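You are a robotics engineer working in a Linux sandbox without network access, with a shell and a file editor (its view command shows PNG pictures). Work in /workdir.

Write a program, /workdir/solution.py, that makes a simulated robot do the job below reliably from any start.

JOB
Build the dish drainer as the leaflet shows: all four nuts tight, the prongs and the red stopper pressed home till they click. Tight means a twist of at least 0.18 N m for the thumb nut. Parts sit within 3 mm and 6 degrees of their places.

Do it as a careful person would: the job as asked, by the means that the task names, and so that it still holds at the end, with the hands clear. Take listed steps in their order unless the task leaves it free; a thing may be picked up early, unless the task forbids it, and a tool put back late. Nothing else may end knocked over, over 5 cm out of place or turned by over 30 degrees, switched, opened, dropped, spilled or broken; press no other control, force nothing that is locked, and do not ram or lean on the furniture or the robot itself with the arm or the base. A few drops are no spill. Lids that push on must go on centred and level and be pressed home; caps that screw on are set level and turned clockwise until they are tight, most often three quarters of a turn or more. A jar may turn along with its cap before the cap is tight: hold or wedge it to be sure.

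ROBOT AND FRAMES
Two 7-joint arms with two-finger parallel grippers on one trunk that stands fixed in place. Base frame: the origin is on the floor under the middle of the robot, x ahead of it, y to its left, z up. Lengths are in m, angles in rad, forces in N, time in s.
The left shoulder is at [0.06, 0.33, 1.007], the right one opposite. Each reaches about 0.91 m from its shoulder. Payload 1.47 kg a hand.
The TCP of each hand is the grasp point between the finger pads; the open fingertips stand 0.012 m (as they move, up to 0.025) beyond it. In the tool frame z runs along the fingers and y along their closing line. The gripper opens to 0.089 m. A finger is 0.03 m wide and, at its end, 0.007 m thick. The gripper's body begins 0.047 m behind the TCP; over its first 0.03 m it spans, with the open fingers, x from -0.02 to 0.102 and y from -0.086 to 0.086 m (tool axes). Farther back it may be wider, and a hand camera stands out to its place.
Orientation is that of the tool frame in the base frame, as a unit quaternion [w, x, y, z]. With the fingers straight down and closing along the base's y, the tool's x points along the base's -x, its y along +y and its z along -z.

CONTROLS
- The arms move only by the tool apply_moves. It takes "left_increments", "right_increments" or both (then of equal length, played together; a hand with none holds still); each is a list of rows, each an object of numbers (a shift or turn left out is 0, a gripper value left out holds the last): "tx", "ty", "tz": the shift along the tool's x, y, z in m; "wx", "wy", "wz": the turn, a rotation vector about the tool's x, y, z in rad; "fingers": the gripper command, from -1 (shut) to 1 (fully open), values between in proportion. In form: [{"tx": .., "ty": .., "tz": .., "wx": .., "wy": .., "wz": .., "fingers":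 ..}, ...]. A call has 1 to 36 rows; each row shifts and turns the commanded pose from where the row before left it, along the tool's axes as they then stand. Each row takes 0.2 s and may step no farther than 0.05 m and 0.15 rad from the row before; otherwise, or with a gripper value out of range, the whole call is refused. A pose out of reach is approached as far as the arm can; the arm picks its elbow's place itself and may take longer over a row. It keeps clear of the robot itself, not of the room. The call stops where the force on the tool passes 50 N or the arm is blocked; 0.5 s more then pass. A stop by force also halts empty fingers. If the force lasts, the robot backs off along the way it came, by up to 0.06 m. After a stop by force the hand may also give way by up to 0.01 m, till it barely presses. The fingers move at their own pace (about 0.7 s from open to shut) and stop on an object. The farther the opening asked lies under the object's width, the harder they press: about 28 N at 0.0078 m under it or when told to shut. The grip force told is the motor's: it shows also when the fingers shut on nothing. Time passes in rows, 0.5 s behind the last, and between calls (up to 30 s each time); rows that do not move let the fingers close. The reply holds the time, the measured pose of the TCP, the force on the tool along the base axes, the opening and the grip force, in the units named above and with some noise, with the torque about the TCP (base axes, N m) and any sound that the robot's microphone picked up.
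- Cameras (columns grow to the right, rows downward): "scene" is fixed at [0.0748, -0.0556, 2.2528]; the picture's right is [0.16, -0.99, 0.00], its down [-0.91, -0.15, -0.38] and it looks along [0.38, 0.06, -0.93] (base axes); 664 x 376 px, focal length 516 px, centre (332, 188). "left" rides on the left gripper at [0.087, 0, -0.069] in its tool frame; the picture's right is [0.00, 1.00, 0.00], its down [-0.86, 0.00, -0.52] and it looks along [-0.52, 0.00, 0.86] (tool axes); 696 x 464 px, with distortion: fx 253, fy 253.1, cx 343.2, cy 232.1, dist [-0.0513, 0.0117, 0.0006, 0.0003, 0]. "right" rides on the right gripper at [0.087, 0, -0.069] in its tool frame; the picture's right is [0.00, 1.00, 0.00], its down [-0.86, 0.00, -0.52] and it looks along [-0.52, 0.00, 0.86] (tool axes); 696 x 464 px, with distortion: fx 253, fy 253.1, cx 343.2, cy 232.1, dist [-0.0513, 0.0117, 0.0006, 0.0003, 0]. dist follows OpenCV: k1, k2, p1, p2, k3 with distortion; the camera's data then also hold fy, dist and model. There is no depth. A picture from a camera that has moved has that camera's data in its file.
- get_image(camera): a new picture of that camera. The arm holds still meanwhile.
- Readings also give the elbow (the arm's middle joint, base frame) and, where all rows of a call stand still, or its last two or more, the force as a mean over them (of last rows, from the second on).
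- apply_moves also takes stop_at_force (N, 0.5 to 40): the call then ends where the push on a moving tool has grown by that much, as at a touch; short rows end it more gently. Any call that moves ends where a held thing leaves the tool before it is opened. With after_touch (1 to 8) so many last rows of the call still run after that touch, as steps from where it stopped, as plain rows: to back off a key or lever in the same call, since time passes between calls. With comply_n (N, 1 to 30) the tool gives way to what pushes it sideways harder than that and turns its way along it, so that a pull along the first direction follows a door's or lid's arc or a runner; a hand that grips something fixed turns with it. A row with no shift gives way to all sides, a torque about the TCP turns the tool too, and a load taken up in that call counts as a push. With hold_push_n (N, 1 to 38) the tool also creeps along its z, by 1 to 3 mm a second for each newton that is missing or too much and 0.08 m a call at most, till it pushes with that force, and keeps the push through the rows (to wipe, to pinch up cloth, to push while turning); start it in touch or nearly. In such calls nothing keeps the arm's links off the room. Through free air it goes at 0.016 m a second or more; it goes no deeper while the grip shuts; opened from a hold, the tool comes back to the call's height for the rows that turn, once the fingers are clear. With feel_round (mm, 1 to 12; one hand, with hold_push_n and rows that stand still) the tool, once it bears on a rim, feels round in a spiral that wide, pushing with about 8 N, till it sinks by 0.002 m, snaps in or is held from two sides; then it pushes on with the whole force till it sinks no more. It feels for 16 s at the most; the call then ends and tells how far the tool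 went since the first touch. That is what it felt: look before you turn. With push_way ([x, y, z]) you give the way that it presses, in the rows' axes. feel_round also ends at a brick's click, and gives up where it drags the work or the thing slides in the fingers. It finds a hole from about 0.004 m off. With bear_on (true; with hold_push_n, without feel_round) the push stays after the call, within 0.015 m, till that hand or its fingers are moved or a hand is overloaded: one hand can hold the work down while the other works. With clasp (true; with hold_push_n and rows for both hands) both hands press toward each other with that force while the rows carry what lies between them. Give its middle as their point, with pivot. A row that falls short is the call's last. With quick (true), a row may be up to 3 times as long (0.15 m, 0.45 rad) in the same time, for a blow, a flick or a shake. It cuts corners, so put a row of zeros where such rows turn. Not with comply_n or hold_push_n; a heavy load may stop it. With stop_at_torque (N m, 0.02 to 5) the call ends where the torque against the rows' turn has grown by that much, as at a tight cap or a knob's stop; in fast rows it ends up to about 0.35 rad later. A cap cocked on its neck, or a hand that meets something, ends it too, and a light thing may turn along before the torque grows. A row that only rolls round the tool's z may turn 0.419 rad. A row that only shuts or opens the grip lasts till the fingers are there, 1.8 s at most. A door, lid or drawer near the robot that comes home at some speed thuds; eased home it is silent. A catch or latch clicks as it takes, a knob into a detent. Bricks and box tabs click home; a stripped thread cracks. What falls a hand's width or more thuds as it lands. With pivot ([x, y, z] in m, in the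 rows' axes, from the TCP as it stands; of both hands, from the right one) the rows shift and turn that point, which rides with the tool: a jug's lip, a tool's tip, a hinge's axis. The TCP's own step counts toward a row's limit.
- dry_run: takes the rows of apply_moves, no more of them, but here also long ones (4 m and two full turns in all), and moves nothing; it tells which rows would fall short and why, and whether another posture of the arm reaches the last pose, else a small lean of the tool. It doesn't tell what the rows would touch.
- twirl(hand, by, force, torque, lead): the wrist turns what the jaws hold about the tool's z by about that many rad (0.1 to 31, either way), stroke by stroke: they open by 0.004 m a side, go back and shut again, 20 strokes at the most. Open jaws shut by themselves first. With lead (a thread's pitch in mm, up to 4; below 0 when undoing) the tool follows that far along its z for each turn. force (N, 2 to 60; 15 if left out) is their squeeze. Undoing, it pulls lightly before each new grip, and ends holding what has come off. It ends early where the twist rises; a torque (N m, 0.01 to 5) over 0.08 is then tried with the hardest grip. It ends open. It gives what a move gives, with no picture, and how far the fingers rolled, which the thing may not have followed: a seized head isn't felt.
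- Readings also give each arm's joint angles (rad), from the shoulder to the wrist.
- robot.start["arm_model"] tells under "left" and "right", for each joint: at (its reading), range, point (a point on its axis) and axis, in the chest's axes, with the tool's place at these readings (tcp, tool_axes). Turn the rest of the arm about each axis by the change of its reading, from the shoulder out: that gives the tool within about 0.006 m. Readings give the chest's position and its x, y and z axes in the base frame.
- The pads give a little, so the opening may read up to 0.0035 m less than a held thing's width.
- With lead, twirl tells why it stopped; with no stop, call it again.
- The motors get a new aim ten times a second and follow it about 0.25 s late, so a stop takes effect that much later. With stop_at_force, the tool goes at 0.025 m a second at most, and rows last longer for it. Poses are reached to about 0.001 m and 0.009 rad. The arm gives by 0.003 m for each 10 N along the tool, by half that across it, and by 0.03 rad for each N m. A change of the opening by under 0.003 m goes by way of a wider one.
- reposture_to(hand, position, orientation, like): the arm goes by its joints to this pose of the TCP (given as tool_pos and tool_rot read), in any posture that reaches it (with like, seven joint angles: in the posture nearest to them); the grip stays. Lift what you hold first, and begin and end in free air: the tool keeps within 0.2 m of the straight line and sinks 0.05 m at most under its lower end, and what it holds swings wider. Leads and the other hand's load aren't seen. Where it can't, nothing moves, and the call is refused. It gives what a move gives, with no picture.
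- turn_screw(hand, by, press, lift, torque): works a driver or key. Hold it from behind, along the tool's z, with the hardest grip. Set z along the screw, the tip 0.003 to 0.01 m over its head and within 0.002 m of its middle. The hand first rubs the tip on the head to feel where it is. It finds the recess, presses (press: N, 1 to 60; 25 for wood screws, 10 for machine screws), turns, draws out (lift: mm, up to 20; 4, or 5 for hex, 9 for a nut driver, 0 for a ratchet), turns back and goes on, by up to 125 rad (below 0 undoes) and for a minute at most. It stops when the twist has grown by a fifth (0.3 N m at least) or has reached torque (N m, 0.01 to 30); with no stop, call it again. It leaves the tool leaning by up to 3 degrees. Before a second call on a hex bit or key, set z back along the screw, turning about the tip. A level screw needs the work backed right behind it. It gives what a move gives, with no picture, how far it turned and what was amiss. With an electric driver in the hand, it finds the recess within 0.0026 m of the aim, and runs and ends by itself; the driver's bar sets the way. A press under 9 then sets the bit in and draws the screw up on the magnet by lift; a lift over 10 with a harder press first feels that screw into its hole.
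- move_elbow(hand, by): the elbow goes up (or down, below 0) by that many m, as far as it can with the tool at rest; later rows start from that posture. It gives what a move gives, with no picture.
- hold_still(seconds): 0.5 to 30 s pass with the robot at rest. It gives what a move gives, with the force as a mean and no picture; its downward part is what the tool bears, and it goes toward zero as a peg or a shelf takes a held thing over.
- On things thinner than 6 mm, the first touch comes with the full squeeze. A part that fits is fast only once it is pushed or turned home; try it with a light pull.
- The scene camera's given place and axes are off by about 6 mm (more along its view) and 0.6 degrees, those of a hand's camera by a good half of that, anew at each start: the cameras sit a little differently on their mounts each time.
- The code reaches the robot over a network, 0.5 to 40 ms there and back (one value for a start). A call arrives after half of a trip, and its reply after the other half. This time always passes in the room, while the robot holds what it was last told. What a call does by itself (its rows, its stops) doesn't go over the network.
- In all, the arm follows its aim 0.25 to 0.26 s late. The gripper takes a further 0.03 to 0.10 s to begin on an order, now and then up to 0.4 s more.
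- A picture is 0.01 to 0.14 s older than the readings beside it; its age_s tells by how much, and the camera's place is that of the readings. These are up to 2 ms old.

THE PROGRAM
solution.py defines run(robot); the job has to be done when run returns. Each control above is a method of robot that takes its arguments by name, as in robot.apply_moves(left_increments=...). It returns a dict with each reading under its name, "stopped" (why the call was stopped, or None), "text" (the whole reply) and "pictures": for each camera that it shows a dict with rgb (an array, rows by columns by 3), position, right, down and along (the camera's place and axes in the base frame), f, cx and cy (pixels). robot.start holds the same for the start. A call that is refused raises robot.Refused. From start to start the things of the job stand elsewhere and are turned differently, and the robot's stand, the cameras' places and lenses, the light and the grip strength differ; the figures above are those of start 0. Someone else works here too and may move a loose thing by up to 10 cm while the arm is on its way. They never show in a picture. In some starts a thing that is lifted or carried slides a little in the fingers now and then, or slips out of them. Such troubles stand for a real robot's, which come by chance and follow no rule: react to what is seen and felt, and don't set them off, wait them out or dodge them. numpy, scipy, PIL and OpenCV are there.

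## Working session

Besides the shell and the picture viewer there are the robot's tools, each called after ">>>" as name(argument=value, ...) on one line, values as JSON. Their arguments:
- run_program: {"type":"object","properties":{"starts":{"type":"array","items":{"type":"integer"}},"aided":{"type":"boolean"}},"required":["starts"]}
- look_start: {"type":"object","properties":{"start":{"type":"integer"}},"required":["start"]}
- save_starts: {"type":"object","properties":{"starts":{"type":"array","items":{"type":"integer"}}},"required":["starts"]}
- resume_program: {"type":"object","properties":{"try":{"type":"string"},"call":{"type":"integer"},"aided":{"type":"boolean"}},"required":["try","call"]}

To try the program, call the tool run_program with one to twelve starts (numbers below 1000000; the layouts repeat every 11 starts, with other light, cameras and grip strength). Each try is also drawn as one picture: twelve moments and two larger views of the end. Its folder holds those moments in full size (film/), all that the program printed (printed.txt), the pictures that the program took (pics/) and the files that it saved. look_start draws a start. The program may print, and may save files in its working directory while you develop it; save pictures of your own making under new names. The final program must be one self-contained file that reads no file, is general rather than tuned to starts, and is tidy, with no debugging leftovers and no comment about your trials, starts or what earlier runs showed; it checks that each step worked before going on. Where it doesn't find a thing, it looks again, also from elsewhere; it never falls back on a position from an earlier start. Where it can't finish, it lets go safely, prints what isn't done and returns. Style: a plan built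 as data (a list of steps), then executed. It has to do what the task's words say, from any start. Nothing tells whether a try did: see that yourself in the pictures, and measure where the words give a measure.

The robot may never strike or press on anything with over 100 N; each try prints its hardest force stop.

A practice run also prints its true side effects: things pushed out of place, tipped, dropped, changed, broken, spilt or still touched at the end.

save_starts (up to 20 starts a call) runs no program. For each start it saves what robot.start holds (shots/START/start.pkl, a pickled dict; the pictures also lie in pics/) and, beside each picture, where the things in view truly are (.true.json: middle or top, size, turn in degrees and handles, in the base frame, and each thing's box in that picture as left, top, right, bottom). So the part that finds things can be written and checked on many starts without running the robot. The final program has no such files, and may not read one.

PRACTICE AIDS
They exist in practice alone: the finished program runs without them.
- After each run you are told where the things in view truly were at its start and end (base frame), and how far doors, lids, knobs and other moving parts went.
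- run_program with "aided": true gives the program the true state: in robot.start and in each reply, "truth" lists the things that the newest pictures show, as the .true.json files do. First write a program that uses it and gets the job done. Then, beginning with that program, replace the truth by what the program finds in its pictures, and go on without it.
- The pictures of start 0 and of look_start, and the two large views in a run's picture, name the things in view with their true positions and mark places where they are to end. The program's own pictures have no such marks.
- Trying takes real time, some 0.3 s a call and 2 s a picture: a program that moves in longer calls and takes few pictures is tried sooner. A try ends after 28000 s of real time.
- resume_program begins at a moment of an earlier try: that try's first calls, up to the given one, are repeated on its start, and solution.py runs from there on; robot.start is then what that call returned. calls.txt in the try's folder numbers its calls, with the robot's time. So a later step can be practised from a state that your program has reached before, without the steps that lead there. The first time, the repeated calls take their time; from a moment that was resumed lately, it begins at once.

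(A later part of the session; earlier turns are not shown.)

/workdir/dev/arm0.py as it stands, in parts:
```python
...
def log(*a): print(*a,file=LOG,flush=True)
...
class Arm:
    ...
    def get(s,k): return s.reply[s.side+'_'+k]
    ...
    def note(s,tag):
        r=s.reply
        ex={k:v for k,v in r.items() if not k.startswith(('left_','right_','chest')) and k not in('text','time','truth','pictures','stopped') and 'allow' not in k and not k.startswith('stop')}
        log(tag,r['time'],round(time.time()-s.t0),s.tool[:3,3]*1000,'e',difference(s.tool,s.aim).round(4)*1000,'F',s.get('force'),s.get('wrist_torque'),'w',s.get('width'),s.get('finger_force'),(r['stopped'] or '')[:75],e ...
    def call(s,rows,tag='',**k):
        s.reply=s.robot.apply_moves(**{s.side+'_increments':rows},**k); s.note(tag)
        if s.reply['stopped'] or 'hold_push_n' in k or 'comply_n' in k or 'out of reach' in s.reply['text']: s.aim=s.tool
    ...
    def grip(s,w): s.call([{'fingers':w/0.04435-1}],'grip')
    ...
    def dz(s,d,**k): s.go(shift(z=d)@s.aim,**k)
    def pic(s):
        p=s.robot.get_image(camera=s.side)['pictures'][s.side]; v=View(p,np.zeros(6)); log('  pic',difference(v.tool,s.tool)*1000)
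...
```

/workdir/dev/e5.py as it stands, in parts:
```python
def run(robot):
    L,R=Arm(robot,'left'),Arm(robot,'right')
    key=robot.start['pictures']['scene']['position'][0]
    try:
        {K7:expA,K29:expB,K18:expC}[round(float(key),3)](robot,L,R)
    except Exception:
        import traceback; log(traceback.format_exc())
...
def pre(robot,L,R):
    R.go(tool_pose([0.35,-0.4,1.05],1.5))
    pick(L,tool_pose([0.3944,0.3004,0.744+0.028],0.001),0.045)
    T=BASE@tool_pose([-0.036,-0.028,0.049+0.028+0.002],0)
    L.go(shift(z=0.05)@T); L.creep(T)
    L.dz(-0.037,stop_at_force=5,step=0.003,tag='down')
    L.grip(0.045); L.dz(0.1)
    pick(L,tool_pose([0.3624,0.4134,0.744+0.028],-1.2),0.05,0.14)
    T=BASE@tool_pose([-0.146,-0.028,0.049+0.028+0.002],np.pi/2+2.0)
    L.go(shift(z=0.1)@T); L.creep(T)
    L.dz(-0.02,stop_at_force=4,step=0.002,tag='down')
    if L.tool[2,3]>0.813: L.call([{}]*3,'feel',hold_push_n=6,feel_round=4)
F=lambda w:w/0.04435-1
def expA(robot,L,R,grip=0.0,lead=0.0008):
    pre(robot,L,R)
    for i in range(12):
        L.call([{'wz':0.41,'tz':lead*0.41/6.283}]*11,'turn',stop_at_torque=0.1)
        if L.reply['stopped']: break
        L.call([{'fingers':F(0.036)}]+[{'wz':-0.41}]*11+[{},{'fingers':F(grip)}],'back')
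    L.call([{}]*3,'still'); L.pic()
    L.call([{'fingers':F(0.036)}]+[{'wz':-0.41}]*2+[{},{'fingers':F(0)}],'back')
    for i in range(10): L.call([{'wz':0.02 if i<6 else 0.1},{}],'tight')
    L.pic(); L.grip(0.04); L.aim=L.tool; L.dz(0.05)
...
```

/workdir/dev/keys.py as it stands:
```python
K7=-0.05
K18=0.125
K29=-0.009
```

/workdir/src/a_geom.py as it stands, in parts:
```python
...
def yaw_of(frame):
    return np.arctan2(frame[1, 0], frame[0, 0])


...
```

```bash
cd /workdir; for s in 7 18 29; do echo == $s; grep -v -e '^  pic' -e '^go' runs/007_start$s/log.txt | tr -s ' ' | sed -E "s/ e \[[^]]*\]//" | awk '/^creep/{printf "%s", substr($0,6,16) "|"; next}{print}' | grep -v '^back' | cut -c1-300; done
```

```text
== 7
 [-0.4 -0.5 7.7 | [ 0.7 0.8 5.5 0| [-0.7 0.1 2.4 0| [ 0.2 0.6 0.1 0|grip 13.7 13 [394.2 300.7 771.3] F [-0.6, 0.0, 0.8] [-0.03, 0.03, -0.03] w 0.0221 28.1 
 [ 0.13 0.66 7.7| [ 0.43 -0.64 4.| [ 0.13 0.06 2.7| [ 0.33 0.06 -0.|down 25.2 33 [419.3 98. 787. ] F [0.4, 0.2, 0.9] [-0.16, 0.03, -0.12] w 0.0221 28.4 stopped in row 14 (left hand): the force on the tool changed by as much as 
grip 26.1 35 [419.2 98. 786.9] F [1.1, -0.1, 0.7] [0.0, 0.01, 0.02] w 0.0458 0.1 
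 [-1.7 0. 8.5 -4| [ 0.7 -0.3 4.7 | [ 0.1 -0.2 2.7 | [ 0.5 -0.3 -0.5|grip 35.2 45 [362.7 413.1 771. ] F [-1.1, 0.0, -0.9] [0.01, 0.02, 0.02] w 0.0252 27.8 
 [ 0.01 -0.21 8.| [-0.19 0.89 4.6| [ 0.01 -0.31 3.| [ 0.01 0.19 -0.|down 48.5 70 [416.8 207.2 808.5] F [0.5, 0.2, 0.5] [0.01, -0.06, 0.02] w 0.0252 27.9 stopped in row 8 (left hand): the force on the tool changed by as much as w 
turn 51.3 75 [416.9 207.7 807.8] F [1.7, 1.4, 2.3] [0.05, -0.04, -0.01] w 0.0248 27.8 
turn 58.0 87 [416.1 207.2 806.4] F [-1.0, -2.5, -0.2] [0.0, 0.0, 0.02] w 0.0264 27.9 
turn 64.8 98 [416.2 207.4 806.2] F [-2.3, -3.3, 3.3] [-0.08, 0.07, -0.01] w 0.0268 27.9 
turn 72.3 109 [416.7 207.5 805.4] F [-0.8, 0.2, 2.6] [0.02, 0.03, 0.01] w 0.0266 27.6 
turn 78.9 118 [416.1 207.7 803.6] F [-1.1, -3.2, 1.2] [-0.02, 0.03, 0.03] w 0.0248 27.7 
turn 85.9 128 [416.3 207.7 802.4] F [-1.2, -0.4, 4.2] [0.0, -0.05, -0.02] w 0.0265 28.5 
turn 92.5 141 [416.3 207.6 801.3] F [-0.5, -0.8, 2.4] [0.01, -0.02, -0.02] w 0.0268 27.8 
turn 100.0 160 [416.6 208.1 801.3] F [-1.1, -1.5, 4.2] [-0.06, -0.11, -0.03] w 0.0253 27.7 
turn 106.1 176 [416.8 207.9 801.2] F [2.0, 0.3, -1.6] [-0.03, 0.01, -0.04] w 0.0253 27.9 stopped in row 6 (left hand): the torque grew by the amount asked; the comm 
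still 107.2 178 [416.8 208. 801.1] F [0.9, 0.4, -1.0] [0.03, -0.05, -0.05] w 0.0253 28.0 
tight 110.3 185 [416.8 208.3 801.2] F [-3.3, 3.2, 3.6] [-0.13, 0.04, 0.0] w 0.0248 27.7 
tight 111.2 189 [416.7 208.2 801.2] F [-0.6, 1.2, -0.1] [-0.04, -0.14, 0.18] w 0.0248 27.6 
tight 112.1 192 [416.7 208.3 801.2] F [1.4, -0.4, 0.1] [0.04, -0.07, 0.08] w 0.0248 28.5 
tight 113.0 194 [416.6 208.2 801.2] F [-0.5, 1.6, 1.8] [0.04, -0.03, 0.04] w 0.0248 28.0 
tight 113.9 197 [416.5 208.2 801.2] F [-2.3, 0.5, 2.3] [0.08, 0.3, 0.16] w 0.0248 28.0 
tight 114.8 199 [416.4 208.1 801.2] F [-1.0, 2.4, 1.3] [0.21, -0.03, 0.26] w 0.0248 27.9 
tight 115.7 201 [416.3 207.9 801.2] F [0.7, 2.8, 0.2] [0.1, -0.03, 0.12] w 0.0248 27.8 
tight 116.6 204 [416. 207.8 801.1] F [-1.4, 1.5, 2.2] [0.19, 0.17, 0.38] w 0.0252 27.5 
tight 117.5 207 [416.6 208. 801.4] F [0.5, 0.9, 0.8] [-0.13, 0.06, 0.26] w 0.0252 28.0 
tight 118.4 209 [416.8 208.1 801.3] F [2.2, -0.8, -0.2] [0.2, -0.06, 0.27] w 0.0252 28.0 
grip 119.4 212 [416.8 208.1 801.3] F [0.7, -0.2, -0.4] [0.0, -0.04, 0.01] w 0.0401 0.1 
== 18
 [-0.3 0.1 9.2 -| [ 0. -0.8 4.8 -| [-0.1 -0.4 3.3 | [ 0.2 0.7 -0.1 |grip 14.0 23 [394.5 301.1 772. ] F [-0.1, 0.1, 0.1] [0.02, -0.05, 0.02] w 0.0217 28.1 
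 [-1.57 -0.44 8.| [ 1.23 -0.44 4.| [ 0.03 0.66 2.2| [-0.07 -0.14 -0|down 25.5 50 [419.7 98. 787.7] F [0.1, 0.5, -0.2] [-0.06, -0.01, 0.01] w 0.0217 27.8 stopped in row 13 (left hand): the force on the tool changed by as much as 
grip 26.5 52 [419.7 97.9 787.7] F [0.3, 1.0, -0.4] [0.02, -0.01, 0.01] w 0.0455 0.1 
 [-1.2 -0.5 8. -| [ 1.2 0.5 5.2 -| [-0.4 -1. 2.9 7| [ 0.6 0.9 0.6 -|grip 35.8 75 [363. 414.1 772.7] F [0.1, 0.9, -0.2] [-0.02, 0.02, -0.01] w 0.0 16.7 
 [-2.89 -1.41 8.| [ 0.61 1.39 6.3| [-0.29 -0.41 2.| [ 0.41 0.59 1.2|down 49.0 104 [418.2 207.9 813.3] F [-0.1, 0.1, 0.5] [0.02, 0.0, 0.0] w 0.0 17.0 stopped in row 7 (left hand): the force on the tool changed by as much as w 
feel 66.2 134 [419.8 211.8 813.2] F [-4.3, 1.0, 7.7] [0.01, 0.09, -0.04] w 0.0 16.8 {'the left tool went since the first touch': [0.0014, 0.0038, 0.0]}
turn 69.3 146 [421.6 211. 813.4] F [1.2, -0.8, 6.6] [-0.06, -0.03, -0.01] w 0.0 21.6 
turn 76.9 156 [421.5 210.5 809.2] F [0.7, 1.0, -0.2] [-0.01, 0.04, 0.03] w 0.0227 0.1 
turn 83.7 167 [421.2 210.4 807.4] F [0.6, 0.0, -0.8] [0.01, -0.02, -0.01] w 0.0227 0.1 
turn 90.5 181 [421.2 211. 807.7] F [-0.6, -0.2, -0.3] [-0.02, -0.05, 0.02] w 0.0227 0.1 
turn 97.3 192 [419.8 210.7 805.6] F [0.3, 0.4, 0.5] [0.02, -0.06, 0.01] w 0.0227 0.1 
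turn 104.0 202 [420.4 211.1 804.9] F [-0.1, 0.7, -1.3] [-0.01, -0.02, -0.03] w 0.0227 0.2 
turn 110.8 210 [420.9 211.4 803.8] F [-0.3, 0.9, -0.5] [-0.02, 0.0, 0.0] w 0.0227 0.0 
turn 117.5 220 [420.7 210.8 802.1] F [-0.5, -0.2, -0.2] [-0.05, 0.0, 0.0] w 0.0227 0.1 
turn 124.3 230 [421.1 211.3 801.4] F [-1.1, 0.1, 0.1] [-0.03, 0.02, -0.01] w 0.0227 0.0 
turn 131.1 242 [420.6 211.4 801. ] F [1.0, 0.8, 2.5] [0.0, -0.01, -0.03] w 0.0234 0.1 
turn 138.2 256 [420.8 210.9 801.2] F [0.8, 0.4, 3.3] [0.03, -0.02, 0.0] w 0.0234 0.4 
turn 147.1 285 [421.3 210.9 801.2] F [0.2, 0.4, 7.5] [0.0, -0.02, 0.06] w 0.0234 0.1 
still 153.1 301 [420.5 211.2 798.8] F [0.3, 0.1, 0.0] [0.01, 0.02, 0.02] w 0.0234 0.1 
tight 158.4 314 [420.5 211.6 798.9] F [0.7, 0.4, 0.0] [0.0, 0.02, 0.0] w 0.0 20.7 
tight 159.3 315 [420.3 211.7 798.8] F [0.6, -0.1, 0.3] [0.0, 0.02, -0.01] w 0.0 20.8 
tight 160.3 316 [420.3 211.7 798.8] F [-0.5, 0.4, -0.4] [0.01, 0.05, -0.02] w 0.0 20.5 
tight 161.2 317 [420.2 212. 797.8] F [0.0, -0.2, 0.0] [0.01, 0.04, 0.02] w 0.0 20.4 
tight 162.2 318 [421.4 211.6 798.9] F [-0.7, -0.8, 0.0] [0.02, 0.0, 0.0] w 0.0 20.4 
tight 163.1 319 [421.4 211.7 798.2] F [0.7, -0.1, 0.2] [-0.02, -0.05, 0.02] w 0.0 20.4 
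tight 164.0 320 [420.6 211.5 798.5] F [-0.1, -1.3, 0.4] [-0.01, -0.01, 0.02] w 0.0 20.1 
tight 165.0 321 [420.7 211.2 798.6] F [0.3, -0.1, -0.5] [-0.01, 0.01, 0.0] w 0.0 19.8 
tight 165.9 322 [420.9 210.1 798.6] F [0.1, 0.4, 1.4] [0.0, 0.01, 0.02] w 0.0 20.4 
tight 166.9 324 [420. 210.9 798.8] F [-0.4, 0.7, 0.7] [-0.03, 0.0, 0.01] w 0.0 19.9 
grip 168.1 327 [420. 211.1 799.8] F [-0.8, -0.5, 2.6] [0.02, -0.04, 0.01] w 0.0401 0.1 
== 29
 [ 8.91 1.2 11.9| [ 6.11 0.3 7.82| [ 5.21 1.5 7.32| [ 5.01 1.4 8.32|grip 14.7 18 [ 236. -233.1 779.5] F [-0.1, 0.5, 10.2] [-0.02, 0.06, -0.01] w 0.0215 28.4 
 [-0.09 0.36 8.4| [-1.49 -0.14 4.| [ 0.51 -0.44 2.| [ 0.61 -0.14 0.|down 24.4 31 [366.7 -61.9 782.6] F [-0.7, -0.1, 0.2] [0.01, 0.01, -0.02] w 0.0001 20.6 stopped in row 6 (right hand): the force on the tool changed by as much as 
feel 41.6 53 [370.4 -62.2 782.3] F [-3.5, 4.0, 7.1] [0.16, 0.05, 0.04] w 0.0001 20.0 {'the right tool went since the first touch': [0.0031, -0.0009, -0.0002]}
grip 43.1 56 [370.3 -62.6 782.4] F [-0.5, 0.6, -0.7] [-0.02, -0.02, 0.02] w 0.0398 0.0 
down 47.7 62 [365.4 -70.2 780.4] F [-0.2, 0.2, 0.8] [-0.01, -0.01, 0.0] w 0.0001 21.5 stopped in row 8 (right hand): the force on the tool changed by as much as 
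press 48.8 64 [365.5 -70.1 780.3] F [-1.0, -0.8, 3.3] [0.01, -0.03, 0.0] w 0.0001 22.1 
press 50.0 66 [365.4 -70.1 780.3] F [-1.3, -3.8, 8.9] [0.04, 0.05, 0.0] w 0.0001 21.9 
press 51.1 68 [365.5 -70.1 780.3] F [-2.5, -3.2, 10.4] [0.02, 0.05, 0.02] w 0.0001 22.1 
press 52.2 70 [365.4 -70.2 780.2] F [-2.5, -4.1, 14.1] [0.04, 0.0, 0.04] w 0.0001 21.6 
press 53.3 71 [365.5 -70.2 780.2] F [-4.2, -4.5, 16.3] [0.06, 0.08, 0.01] w 0.0001 22.3 
press 54.4 74 [365.5 -70.2 780.2] F [-6.4, -5.8, 19.4] [0.09, 0.14, 0.04] w 0.0001 22.2 
press 55.6 76 [365.5 -70.2 780.2] F [-5.4, -5.6, 20.8] [0.07, 0.09, 0.06] w 0.0001 21.9 
press 56.7 78 [365.6 -70.2 780.2] F [-9.2, -8.7, 25.6] [0.12, 0.15, 0.08] w 0.0001 21.7 
 [-0.3 0.2 8. 0.| [-0.6 0.4 5.2 -| [ 0. -0.6 3. -0| [ 0.2 -0.8 0.2 |grip 66.8 90 [ 470.1 -163.8 844.1] F [0.6, -0.3, -0.6] [0.02, 0.03, 0.03] w 0.0048 25.9 
grip 70.8 97 [278.1 -51.1 900.4] F [0.3, -0.6, 0.5] [-0.04, -0.02, 0.02] w 0.04 0.0 
 [-0.5 0.8 8.6 1| [ 0.5 0.2 4.5 1| [-1. -0.1 2.9 1| [-0.5 0.9 -0.8 |grip 82.1 114 [423.1 494.4 813.4] F [-0.1, 0.1, 0.7] [0.0, -0.01, -0.01] w 0.0162 27.7 
 [ 0.58 0.84 8.1| [-0.22 0.24 4.6| [-0.12 0.24 2.6| [-0.12 0.24 0.3|down 92.3 132 [358.9 180.8 816.9] F [-1.8, -0.9, -1.9] [0.06, -0.06, -0.01] w 0.0162 28.0 stopped in row 10 (left hand): the force on the tool changed by as much as {'heard': 'snap'}
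press 93.4 135 [358.9 180.7 816.9] F [-1.1, -0.4, 2.9] [0.09, 0.02, -0.03] w 0.0162 28.4 
press 94.5 139 [358.9 180.7 816.9] F [-3.3, 0.0, 4.3] [0.09, 0.03, -0.01] w 0.0162 27.8 
press 95.6 141 [358.9 180.7 816.9] F [-4.5, 2.6, 9.9] [0.13, 0.01, -0.02] w 0.0162 28.0 
press 96.8 144 [358.9 180.7 816.9] F [-6.3, 2.5, 13.1] [0.12, 0.07, 0.0] w 0.0162 27.9 
press 97.9 145 [359. 180.7 816.9] F [-7.2, 2.8, 18.6] [0.13, 0.1, -0.02] w 0.0162 27.6 
pull 99.0 147 [358.9 180.8 816.9] F [-4.5, 0.5, 12.0] [0.06, 0.06, 0.0] w 0.0162 27.8 
pull 100.1 151 [358.9 180.8 816.9] F [-2.9, -0.4, 6.7] [0.06, 0.03, 0.05] w 0.0162 27.8 
pull 101.2 153 [358.9 180.9 816.9] F [-0.2, -1.8, 1.8] [-0.02, -0.06, 0.02] w 0.0162 27.6 
pull 102.4 155 [357.3 181.8 816.9] F [-0.6, 0.7, -3.9] [0.14, 0.04, -0.04] w 0.0162 28.2 
pull 103.5 156 [357.8 182. 818.8] F [-1.5, 1.7, -4.1] [0.1, 0.11, -0.04] w 0.0162 28.4 
pull 104.6 158 [358. 181.6 820.8] F [-0.7, -0.7, -3.8] [0.1, 0.07, 0.03] w 0.0162 27.7 
grip 106.0 162 [358.2 181.6 821.1] F [0.0, -0.3, 0.3] [0.04, -0.01, -0.01] w 0.0392 0.0 
```

```bash
cd /workdir/dev; python3 - <<'E'
s=open('e5.py').read()
s=s[:s.index('def expA')].replace("{K7:expA,K29:expB,K18:expC}[round(float(key),3)]","{K7:expA,K29:expB}.get(round(float(key),3),expC)")
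s=s.replace("0.744+0.028],-1.2","0.744+0.032],-1.2").replace("0.049+0.028+0.002],np.pi/2+2.0","0.049+0.032+0.002],np.pi/2+2.0").replace(">0.813",">0.817")
s+='''
def nut(L):
    t=[t for t in L.reply['truth'] if t['name']=='thumb nut' and t['centre'][2]>0.77]
    return [(a['yaw'],a['centre'][2]) for a in t],round(np.degrees(yaw_of(L.tool)),1)
def tq(robot,L,n=5):
    v=[]
    for i in range(n):
        L.reply=robot.hold_still(seconds=0.5); v.append(L.get('wrist_torque')[2])
    log('TQ',v,nut(L))
def run_down(robot,L,R,grip=0.0,lead=0.0007,tq0=0.1):
    pre(robot,L,R); L.pic(); log('TQ',nut(L))
    for i in range(12):
        L.call([{'wz':0.3808,'tz':lead*0.38/6.283}]*11,'turn',stop_at_torque=tq0); log('TQ',nut(L))
        if L.reply['stopped']: break
        L.call([{'fingers':F(0.036)}]+[{'wz':-0.3808}]*11+[{},{'fingers':F(grip)}],'back')
    tq(robot,L); log('TQ',list(L.reply))
def expA(robot,L,R):
    run_down(robot,L,R)
    for i in range(12): L.call([{'wz':0.03 if i<4 else 0.06}]*2,'tight'); tq(robot,L,4)
    L.grip(0.04); L.aim=L.tool; L.dz(0.05)
def expB(robot,L,R):
    run_down(robot,L,R,0.022)
    for t in (0.2,0.25,0.3,0.4,0.5):
        L.reply=robot.twirl(hand='left',by=0.6,force=15,torque=t,lead=0.7); L.note('twirl'); log('TQ',nut(L))
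    L.grip(0.04); L.aim=L.tool; L.dz(0.05)
def expC(robot,L,R):
    run_down(robot,L,R,tq0=0.2)
    for t in (0.2,0.25,0.3,0.4,0.5):
        L.call([{'fingers':F(0.036)}]+[{'wz':-0.2618}]*2+[{},{'fingers':F(0)}],'back')
        L.call([{'wz':0.03}]*20,'tight',stop_at_torque=t); tq(robot,L,3)
    L.grip(0.04); L.aim=L.tool; L.dz(0.05)
'''
open('e6.py','w').write(s)
E
cat ../src/a_geom.py ../src/b_view.py arm0.py keys.py e6.py > ../solution.py
```

```text
(no output)
```

>>> run_program(starts=[7,29,40], aided=true)

```text
start 7: the program ran to its end; ended at 175 s after 118 calls; force stops 0; side effects: none; picture: runs/008_start7/film.png
truly, at the start (base frame, m): drainer base middle [0.448, 0.062, 0.764], turned -89.0 degrees; beech rail middle [0.395, 0.3, 0.752], turned 0.0 degrees; beech rail middle [0.395, 0.355, 0.752], turned 0.0 degrees; plate hoop middle [0.47, -0.166, 0.791], turned -90.0 degrees; plate hoop middle [0.47, -0.205, 0.791], turned -90.0 degrees; plate hoop middle [0.47, -0.243, 0.791], turned -90.0 degrees; plate hoop middle [0.47, -0.281, 0.791], turned -90.0 degrees; plate hoop middle [0.47, -0.318, 0.791], turned -90.0 degrees; plate hoop middle [0.47, -0.356, 0.791], turned -90.0 degrees; cutlery cup middle [0.529, -0.443, 0.784], turned 177.0 degrees; cutlery cup middle [0.352, -0.269, 0.788], turned -169.0 degrees; thumb nut middle [0.363, 0.413, 0.752], turned -44.0 degrees; thumb nut middle [0.675, 0.434, 0.748], turned 108.0 degrees; thumb nut middle [0.21, 0.205, 0.748], turned -88.0 degrees; thumb nut middle [0.265, 0.582, 0.748], turned -57.0 degrees; glass prong middle [0.219, 0.353, 0.783], turned -17.0 degrees
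truly, at the end (base frame, m): drainer base middle [0.448, 0.063, 0.764], turned -89.0 degrees; beech rail middle [0.419, 0.098, 0.768], turned -89.0 degrees; beech rail middle [0.395, 0.355, 0.752], turned 0.0 degrees; plate hoop middle [0.47, -0.166, 0.791], turned -90.0 degrees; plate hoop middle [0.47, -0.205, 0.791], turned -90.0 degrees; plate hoop middle [0.47, -0.243, 0.791], turned -90.0 degrees; plate hoop middle [0.47, -0.281, 0.791], turned -90.0 degrees; plate hoop middle [0.47, -0.318, 0.791], turned -90.0 degrees; plate hoop middle [0.47, -0.356, 0.791], turned -90.0 degrees; cutlery cup middle [0.529, -0.443, 0.784], turned 177.0 degrees; cutlery cup middle [0.352, -0.269, 0.788], turned -169.0 degrees; thumb nut middle [0.416, 0.208, 0.784], turned 109.0 degrees; thumb nut middle [0.675, 0.434, 0.748], turned 108.0 degrees; thumb nut middle [0.21, 0.205, 0.748], turned -88.0 degrees; thumb nut middle [0.265, 0.582, 0.748], turned -57.0 degrees; glass prong middle [0.219, 0.353, 0.783], turned -17.0 degrees

start 29: the program ran to its end; ended at 149 s after 70 calls; force stops 0; side effects: none; picture: runs/008_start29/film.png
truly, at the start (base frame, m): drainer base middle [0.448, 0.062, 0.764], turned -89.0 degrees; beech rail middle [0.395, 0.3, 0.752], turned 0.0 degrees; beech rail middle [0.395, 0.355, 0.752], turned 0.0 degrees; plate hoop middle [0.47, -0.167, 0.791], turned -90.0 degrees; plate hoop middle [0.47, -0.205, 0.791], turned -90.0 degrees; plate hoop middle [0.47, -0.243, 0.791], turned -90.0 degrees; plate hoop middle [0.47, -0.281, 0.791], turned -90.0 degrees; plate hoop middle [0.47, -0.319, 0.791], turned -90.0 degrees; plate hoop middle [0.47, -0.357, 0.791], turned -90.0 degrees; cutlery cup middle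 [0.529, -0.443, 0.784], turned 177.0 degrees; cutlery cup middle [0.352, -0.269, 0.788], turned -169.0 degrees; thumb nut middle [0.363, 0.413, 0.752], turned -44.0 degrees; thumb nut middle [0.675, 0.434, 0.748], turned 108.0 degrees; thumb nut middle [0.21, 0.205, 0.748], turned -88.0 degrees; thumb nut middle [0.266, 0.582, 0.748], turned -57.0 degrees; glass prong middle [0.219, 0.353, 0.783], turned -17.0 degrees
truly, at the end (base frame, m): drainer base middle [0.448, 0.062, 0.764], turned -89.0 degrees; beech rail middle [0.414, 0.33, 0.752], turned -1.0 degrees; beech rail middle [0.395, 0.37, 0.752], turned 0.0 degrees; plate hoop middle [0.47, -0.167, 0.791], turned -90.0 degrees; plate hoop middle [0.47, -0.205, 0.791], turned -90.0 degrees; plate hoop middle [0.47, -0.243, 0.791], turned -90.0 degrees; plate hoop middle [0.47, -0.281, 0.791], turned -90.0 degrees; plate hoop middle [0.47, -0.319, 0.791], turned -90.0 degrees; plate hoop middle [0.47, -0.357, 0.791], turned -90.0 degrees; cutlery cup middle [0.529, -0.443, 0.784], turned 177.0 degrees; cutlery cup middle [0.352, -0.269, 0.788], turned -169.0 degrees; thumb nut middle [0.458, 0.215, 0.756], turned -61.0 degrees; thumb nut middle [0.675, 0.434, 0.748], turned 108.0 degrees; thumb nut middle [0.21, 0.205, 0.748], turned -88.0 degrees; thumb nut middle [0.266, 0.582, 0.748], turned -57.0 degrees; glass prong middle [0.219, 0.353, 0.783], turned -17.0 degrees

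start 40: the program ran to its end; ended at 162 s after 86 calls; force stops 0; side effects: none; picture: runs/008_start40/film.png
truly, at the start (base frame, m): drainer base middle [0.448, 0.062, 0.764], turned -89.0 degrees; beech rail middle [0.395, 0.3, 0.752], turned 0.0 degrees; beech rail middle [0.395, 0.355, 0.752], turned 0.0 degrees; plate hoop middle [0.47, -0.167, 0.791], turned -90.0 degrees; plate hoop middle [0.47, -0.205, 0.791], turned -90.0 degrees; plate hoop middle [0.47, -0.243, 0.791], turned -90.0 degrees; plate hoop middle [0.47, -0.281, 0.791], turned -90.0 degrees; plate hoop middle [0.47, -0.319, 0.791], turned -90.0 degrees; plate hoop middle [0.47, -0.357, 0.791], turned -90.0 degrees; cutlery cup middle [0.529, -0.443, 0.784], turned 177.0 degrees; cutlery cup middle [0.352, -0.269, 0.788], turned -169.0 degrees; thumb nut middle [0.363, 0.413, 0.752], turned -44.0 degrees; thumb nut middle [0.675, 0.434, 0.748], turned 108.0 degrees; thumb nut middle [0.21, 0.205, 0.748], turned -88.0 degrees; thumb nut middle [0.266, 0.582, 0.748], turned -57.0 degrees; glass prong middle [0.219, 0.353, 0.783], turned -17.0 degrees
truly, at the end (base frame, m): drainer base middle [0.448, 0.063, 0.764], turned -89.0 degrees; beech rail middle [0.419, 0.098, 0.768], turned -89.0 degrees; beech rail middle [0.395, 0.355, 0.752], turned 0.0 degrees; plate hoop middle [0.47, -0.167, 0.791], turned -90.0 degrees; plate hoop middle [0.47, -0.205, 0.791], turned -90.0 degrees; plate hoop middle [0.47, -0.243, 0.791], turned -90.0 degrees; plate hoop middle [0.47, -0.281, 0.791], turned -90.0 degrees; plate hoop middle [0.47, -0.319, 0.791], turned -90.0 degrees; plate hoop middle [0.47, -0.357, 0.791], turned -90.0 degrees; cutlery cup middle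 [0.529, -0.443, 0.784], turned 177.0 degrees; cutlery cup middle [0.352, -0.269, 0.788], turned -169.0 degrees; thumb nut middle [0.417, 0.208, 0.784], turned 111.0 degrees; thumb nut middle [0.675, 0.434, 0.748], turned 108.0 degrees; thumb nut middle [0.21, 0.205, 0.748], turned -88.0 degrees; thumb nut middle [0.266, 0.582, 0.748], turned -57.0 degrees; glass prong middle [0.219, 0.353, 0.783], turned -17.0 degrees
```

```bash
cd /workdir; for s in 7 29 40; do echo == $s; grep -e '^TQ' -e '^t' runs/008_start$s/log.txt | tr -s ' ' | sed -E "s/ e \[[^]]*\]//; s/np.float64//; s/\[ ?4[0-9.]+ 2[0-9.]+ /[/; s/ \(left hand\).*//" | cut -c1-300 | awk '/^t/{printf "%s ",$0; next}{print}'; done
```

```text
== 7
TQ ([(140.0, 0.79)], (115.9))
turn 51.0 89 [812.2] F [-0.2, 2.6, -1.2] [0.01, -0.03, 0.05] w 0.0253 28.4  TQ ([(-101.0, 0.789)], (-124.1))
turn 58.3 100 [812.8] F [-0.8, 0.6, -0.6] [-0.01, 0.01, -0.02] w 0.0268 27.6  TQ ([(19.0, 0.789)], (-124.2))
turn 65.8 111 [814.5] F [2.1, 2.9, 1.2] [-0.01, -0.16, 0.02] w 0.0268 27.8  TQ ([(139.0, 0.788)], (-123.8))
turn 72.8 123 [812.6] F [-0.2, 0.1, -0.7] [0.01, 0.0, 0.03] w 0.0248 28.4  TQ ([(-101.0, 0.787)], (-124.1))
turn 79.5 135 [812.9] F [0.3, 0.6, 0.2] [0.0, 0.02, 0.01] w 0.0268 28.2  TQ ([(19.0, 0.787)], (-123.9))
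turn 86.3 148 [812.7] F [0.1, 0.2, -0.3] [0.01, 0.01, -0.03] w 0.0268 28.0  TQ ([(139.0, 0.786)], (-124.2))
turn 93.0 161 [812.3] F [-0.4, 1.2, -0.5] [0.01, 0.0, -0.01] w 0.0251 28.2  TQ ([(-101.0, 0.785)], (-124.1))
turn 100.6 177 [812.4] F [-0.3, -1.2, -1.4] [0.01, 0.03, -0.03] w 0.0268 27.9  TQ ([(18.0, 0.785)], (-123.9))
turn 107.6 191 [813.7] F [-1.4, 0.5, 0.2] [0.0, -0.01, -0.1] w 0.0268 28.0 stopped in row 11 TQ ([(140.0, 0.784)], (-122.1))
TQ [-0.04, -0.02, -0.02, 0.0, -0.04] ([(140.0, 0.784)], (-121.6))
TQ ['stopped', 'text', 'time', 'left_tool_pos', 'left_tool_rot', 'left_force', 'left_mean force', 'left_wrist_torque', 'left_width', 'left_finger_force', 'left_joint angles', 'left_elbow', 'right_tool_pos', 'right_tool_rot', 'right_force', 'right_mean force', 'right_wrist_torque', 'right_width', 'ri
tight 114.2 203 [813.7] F [-0.7, 0.7, 2.9] [-0.01, 0.02, 0.07] w 0.0268 27.7  TQ [0.08, 0.06, 0.03, 0.05] ([(137.0, 0.784)], (-124.8))
tight 119.2 212 [813.7] F [-0.7, -1.1, 0.3] [-0.04, -0.05, 0.14] w 0.0268 28.4  TQ [0.08, 0.1, 0.05, 0.03] ([(134.0, 0.784)], (-128.2))
tight 124.1 220 [813.7] F [-0.5, -0.6, 2.5] [-0.01, 0.0, 0.16] w 0.0268 27.7  TQ [0.13, 0.07, 0.07, 0.06] ([(130.0, 0.784)], (-131.6))
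tight 129.1 230 [813.7] F [-0.5, -1.0, 3.0] [0.01, 0.01, 0.27] w 0.0268 27.8  TQ [0.14, 0.11, 0.07, 0.01] ([(127.0, 0.784)], (-135.3))
tight 134.0 240 [813.7] F [-0.3, -0.5, 2.7] [-0.03, 0.01, 0.34] w 0.0268 28.0  TQ [0.16, 0.12, 0.07, 0.15] ([(121.0, 0.784)], (-142.0))
tight 138.9 251 [813.6] F [-0.3, 0.1, 2.3] [0.02, -0.03, 0.18] w 0.0268 27.8  TQ [0.13, 0.06, 0.15, 0.14] ([(120.0, 0.784)], (-148.9))
tight 143.9 261 [813.5] F [1.1, 0.5, 0.0] [0.02, 0.01, 0.13] w 0.0268 27.6  TQ [0.11, 0.09, 0.12, 0.02] ([(120.0, 0.784)], (-155.8))
tight 148.9 271 [813.5] F [-0.4, -0.2, -0.1] [-0.01, 0.01, 0.08] w 0.0266 27.8  TQ [0.03, 0.0, 0.1, -0.01] ([(120.0, 0.784)], (-162.9))
tight 153.8 281 [813.5] F [0.0, 2.0, 2.7] [0.02, 0.04, -0.02] w 0.0253 28.1  TQ [-0.1, -0.08, -0.03, -0.13] ([(120.0, 0.784)], (-169.7))
tight 158.8 292 [813.4] F [1.3, 0.4, -0.5] [-0.08, -0.03, 0.39] w 0.0253 28.4  TQ [0.3, 0.02, -0.01, 0.03] ([(118.0, 0.784)], (-176.4))
tight 163.7 304 [813.4] F [-1.9, -2.4, 2.9] [-0.09, 0.05, 0.36] w 0.0253 27.5  TQ [0.22, 0.2, 0.25, 0.16] ([(112.0, 0.784)], (176.7))
tight 168.6 316 [813. ] F [-0.7, -0.4, 2.0] [-0.04, 0.05, 0.48] w 0.0263 27.6  TQ [0.2, 0.13, 0.16, 0.12] ([(109.0, 0.784)], (169.9))
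== 29
TQ ([(138.0, 0.793)], (115.9))
turn 52.2 92 [817.7] F [-0.7, 0.4, -0.4] [0.02, -0.01, 0.01] w 0.0249 28.2  TQ ([(-101.0, 0.794)], (-123.9))
turn 59.0 100 [816.6] F [0.6, -0.3, -0.4] [0.03, 0.05, 0.03] w 0.022 0.1  TQ ([], (-124.1))
turn 65.7 107 [818.7] F [0.2, 0.1, 0.4] [-0.01, 0.03, 0.04] w 0.022 0.1  TQ ([], (-124.3))
turn 72.9 115 [817.4] F [-0.4, 0.4, 0.6] [-0.02, 0.01, 0.04] w 0.022 0.0  TQ ([], (-124.3))
turn 79.6 122 [817. ] F [-0.3, -0.6, 0.7] [0.0, -0.05, 0.02] w 0.022 0.1  TQ ([], (-124.3))
turn 86.3 128 [816.4] F [-0.3, 0.2, 0.0] [0.0, -0.02, 0.03] w 0.022 0.1  TQ ([], (-124.2))
turn 93.3 136 [817.8] F [0.0, 0.0, 0.0] [0.02, 0.02, 0.03] w 0.022 0.0  TQ ([], (-124.1))
turn 100.2 143 [816.3] F [0.0, 0.1, 0.3] [0.03, -0.01, -0.01] w 0.022 0.1  TQ ([], (-124.1))
turn 107.2 150 [817.2] F [0.3, -0.9, 0.3] [-0.01, -0.01, -0.03] w 0.022 0.1  TQ ([], (-124.1))
turn 113.8 156 [817.3] F [-0.1, -0.3, 0.7] [-0.01, 0.0, 0.0] w 0.022 0.1  TQ ([], (-124.2))
turn 120.5 164 [817.6] F [-0.3, -0.4, 0.1] [0.01, 0.0, -0.02] w 0.022 0.0  TQ ([], (-124.2))
turn 127.3 172 [817.7] F [0.5, -0.4, -0.1] [0.03, 0.05, -0.01] w 0.022 0.1  TQ ([], (-124.1))
TQ [0.01, 0.02, 0.01, 0.03, 0.01] ([], (116.1))
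TQ ['stopped', 'text', 'time', 'left_tool_pos', 'left_tool_rot', 'left_force', 'left_mean force', 'left_wrist_torque', 'left_width', 'left_finger_force', 'left_joint angles', 'left_elbow', 'right_tool_pos', 'right_tool_rot', 'right_force', 'right_mean force', 'right_wrist_torque', 'right_width', 'ri
twirl 138.7 185 [817.8] F [0.2, 0.4, -0.3] [-0.01, 0.0, 0.0] w 0.0 22.2 the jaws are shut, and hold nothing {'fingers rolled': 0.0, 'strokes': 0} TQ ([], (116.1))
twirl 140.7 188 [817.8] F [0.8, 0.3, 0.6] [-0.02, -0.02, 0.01] w 0.0 22.3 the jaws are shut, and hold nothing {'fingers rolled': 0.0, 'strokes': 0} TQ ([], (116.1))
twirl 142.7 190 [817.8] F [0.1, 1.6, -0.1] [-0.02, -0.01, 0.01] w 0.0 21.8 the jaws are shut, and hold nothing {'fingers rolled': 0.0, 'strokes': 0} TQ ([], (116.1))
twirl 144.8 193 [817.8] F [0.7, -0.4, 0.3] [-0.01, 0.03, 0.01] w 0.0 22.3 the jaws are shut, and hold nothing {'fingers rolled': 0.0, 'strokes': 0} TQ ([], (116.1))
twirl 146.8 195 [817.8] F [-1.1, -0.3, 0.8] [0.01, 0.0, -0.01] w 0.0 21.8 the jaws are shut, and hold nothing {'fingers rolled': 0.0, 'strokes': 0} TQ ([], (116.1))
== 40
TQ ([(139.0, 0.79)], (115.8))
turn 53.7 91 [812.5] F [-1.4, 3.1, -1.9] [0.05, -0.17, -0.04] w 0.0248 27.9  TQ ([(-101.0, 0.789)], (-123.9))
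turn 60.4 103 [812.6] F [-1.5, 2.4, 0.5] [0.01, -0.17, -0.01] w 0.0264 27.4  TQ ([(20.0, 0.789)], (-124.5))
turn 67.1 113 [812.5] F [-0.4, 1.2, 0.1] [0.0, 0.01, 0.0] w 0.0268 27.6  TQ ([(139.0, 0.788)], (-124.5))
turn 74.0 126 [812.7] F [-0.8, 2.2, 0.1] [0.05, -0.03, 0.0] w 0.0249 28.1  TQ ([(-101.0, 0.787)], (-124.3))
turn 80.6 138 [812.8] F [-2.6, 2.4, 0.8] [0.0, -0.12, -0.03] w 0.0267 27.6  TQ ([(19.0, 0.787)], (-124.6))
turn 87.4 149 [812.7] F [-1.7, 2.1, 0.5] [-0.01, -0.03, 0.02] w 0.0267 27.6  TQ ([(139.0, 0.786)], (-124.3))
turn 94.0 162 [812.6] F [-2.3, 3.2, -0.2] [0.03, -0.13, 0.0] w 0.025 27.7  TQ ([(-102.0, 0.785)], (-124.3))
turn 100.8 174 [813. ] F [-1.1, 3.4, -0.4] [0.05, -0.15, -0.02] w 0.0268 27.8  TQ ([(18.0, 0.785)], (-124.3))
turn 107.5 186 [813.2] F [-0.8, 2.8, 0.9] [0.05, 0.04, 0.13] w 0.0268 28.2  TQ ([(138.0, 0.784)], (-124.2))
turn 112.4 193 [812.9] F [-0.2, -0.3, 0.7] [-0.12, -0.01, -0.15] w 0.0245 27.9 stopped in row 3 TQ ([(122.0, 0.784)], (99.7))
TQ [0.0, -0.02, 0.06, 0.12, 0.06] ([(122.0, 0.784)], (100.1))
TQ ['stopped', 'text', 'time', 'left_tool_pos', 'left_tool_rot', 'left_force', 'left_mean force', 'left_wrist_torque', 'left_width', 'left_finger_force', 'left_joint angles', 'left_elbow', 'right_tool_pos', 'right_tool_rot', 'right_force', 'right_mean force', 'right_wrist_torque', 'right_width', 'ri
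tight 120.6 208 [812.9] F [-1.2, 0.2, -0.3] [0.03, 0.0, -0.08] w 0.0267 28.3 stopped in row 2 TQ [-0.08, -0.04, -0.02] ([(121.0, 0.784)], (129.9))
tight 130.7 224 [812.9] F [-0.4, 0.7, 0.8] [-0.05, 0.06, -0.05] w 0.0246 27.5 stopped in row 12 TQ [-0.02, 0.06, -0.06] ([(121.0, 0.784)], (142.8))
tight 136.9 235 [812.9] F [-0.8, -0.3, 0.7] [0.02, -0.01, -0.11] w 0.0269 27.4 stopped in row 2 TQ [-0.12, -0.04, 0.01] ([(120.0, 0.784)], (172.4))
tight 146.4 254 [813.3] F [-0.3, 0.8, 0.5] [0.09, 0.04, -0.14] w 0.0252 27.8 stopped in row 15 TQ [0.03, -0.13, 0.1] ([(114.0, 0.784)], (-179.0))
tight 157.3 276 [813.5] F [-0.4, -0.1, 0.2] [-0.14, 0.09, 0.44] w 0.0251 28.0  TQ [0.31, 0.09, 0.1] ([(111.0, 0.784)], (176.8))
```

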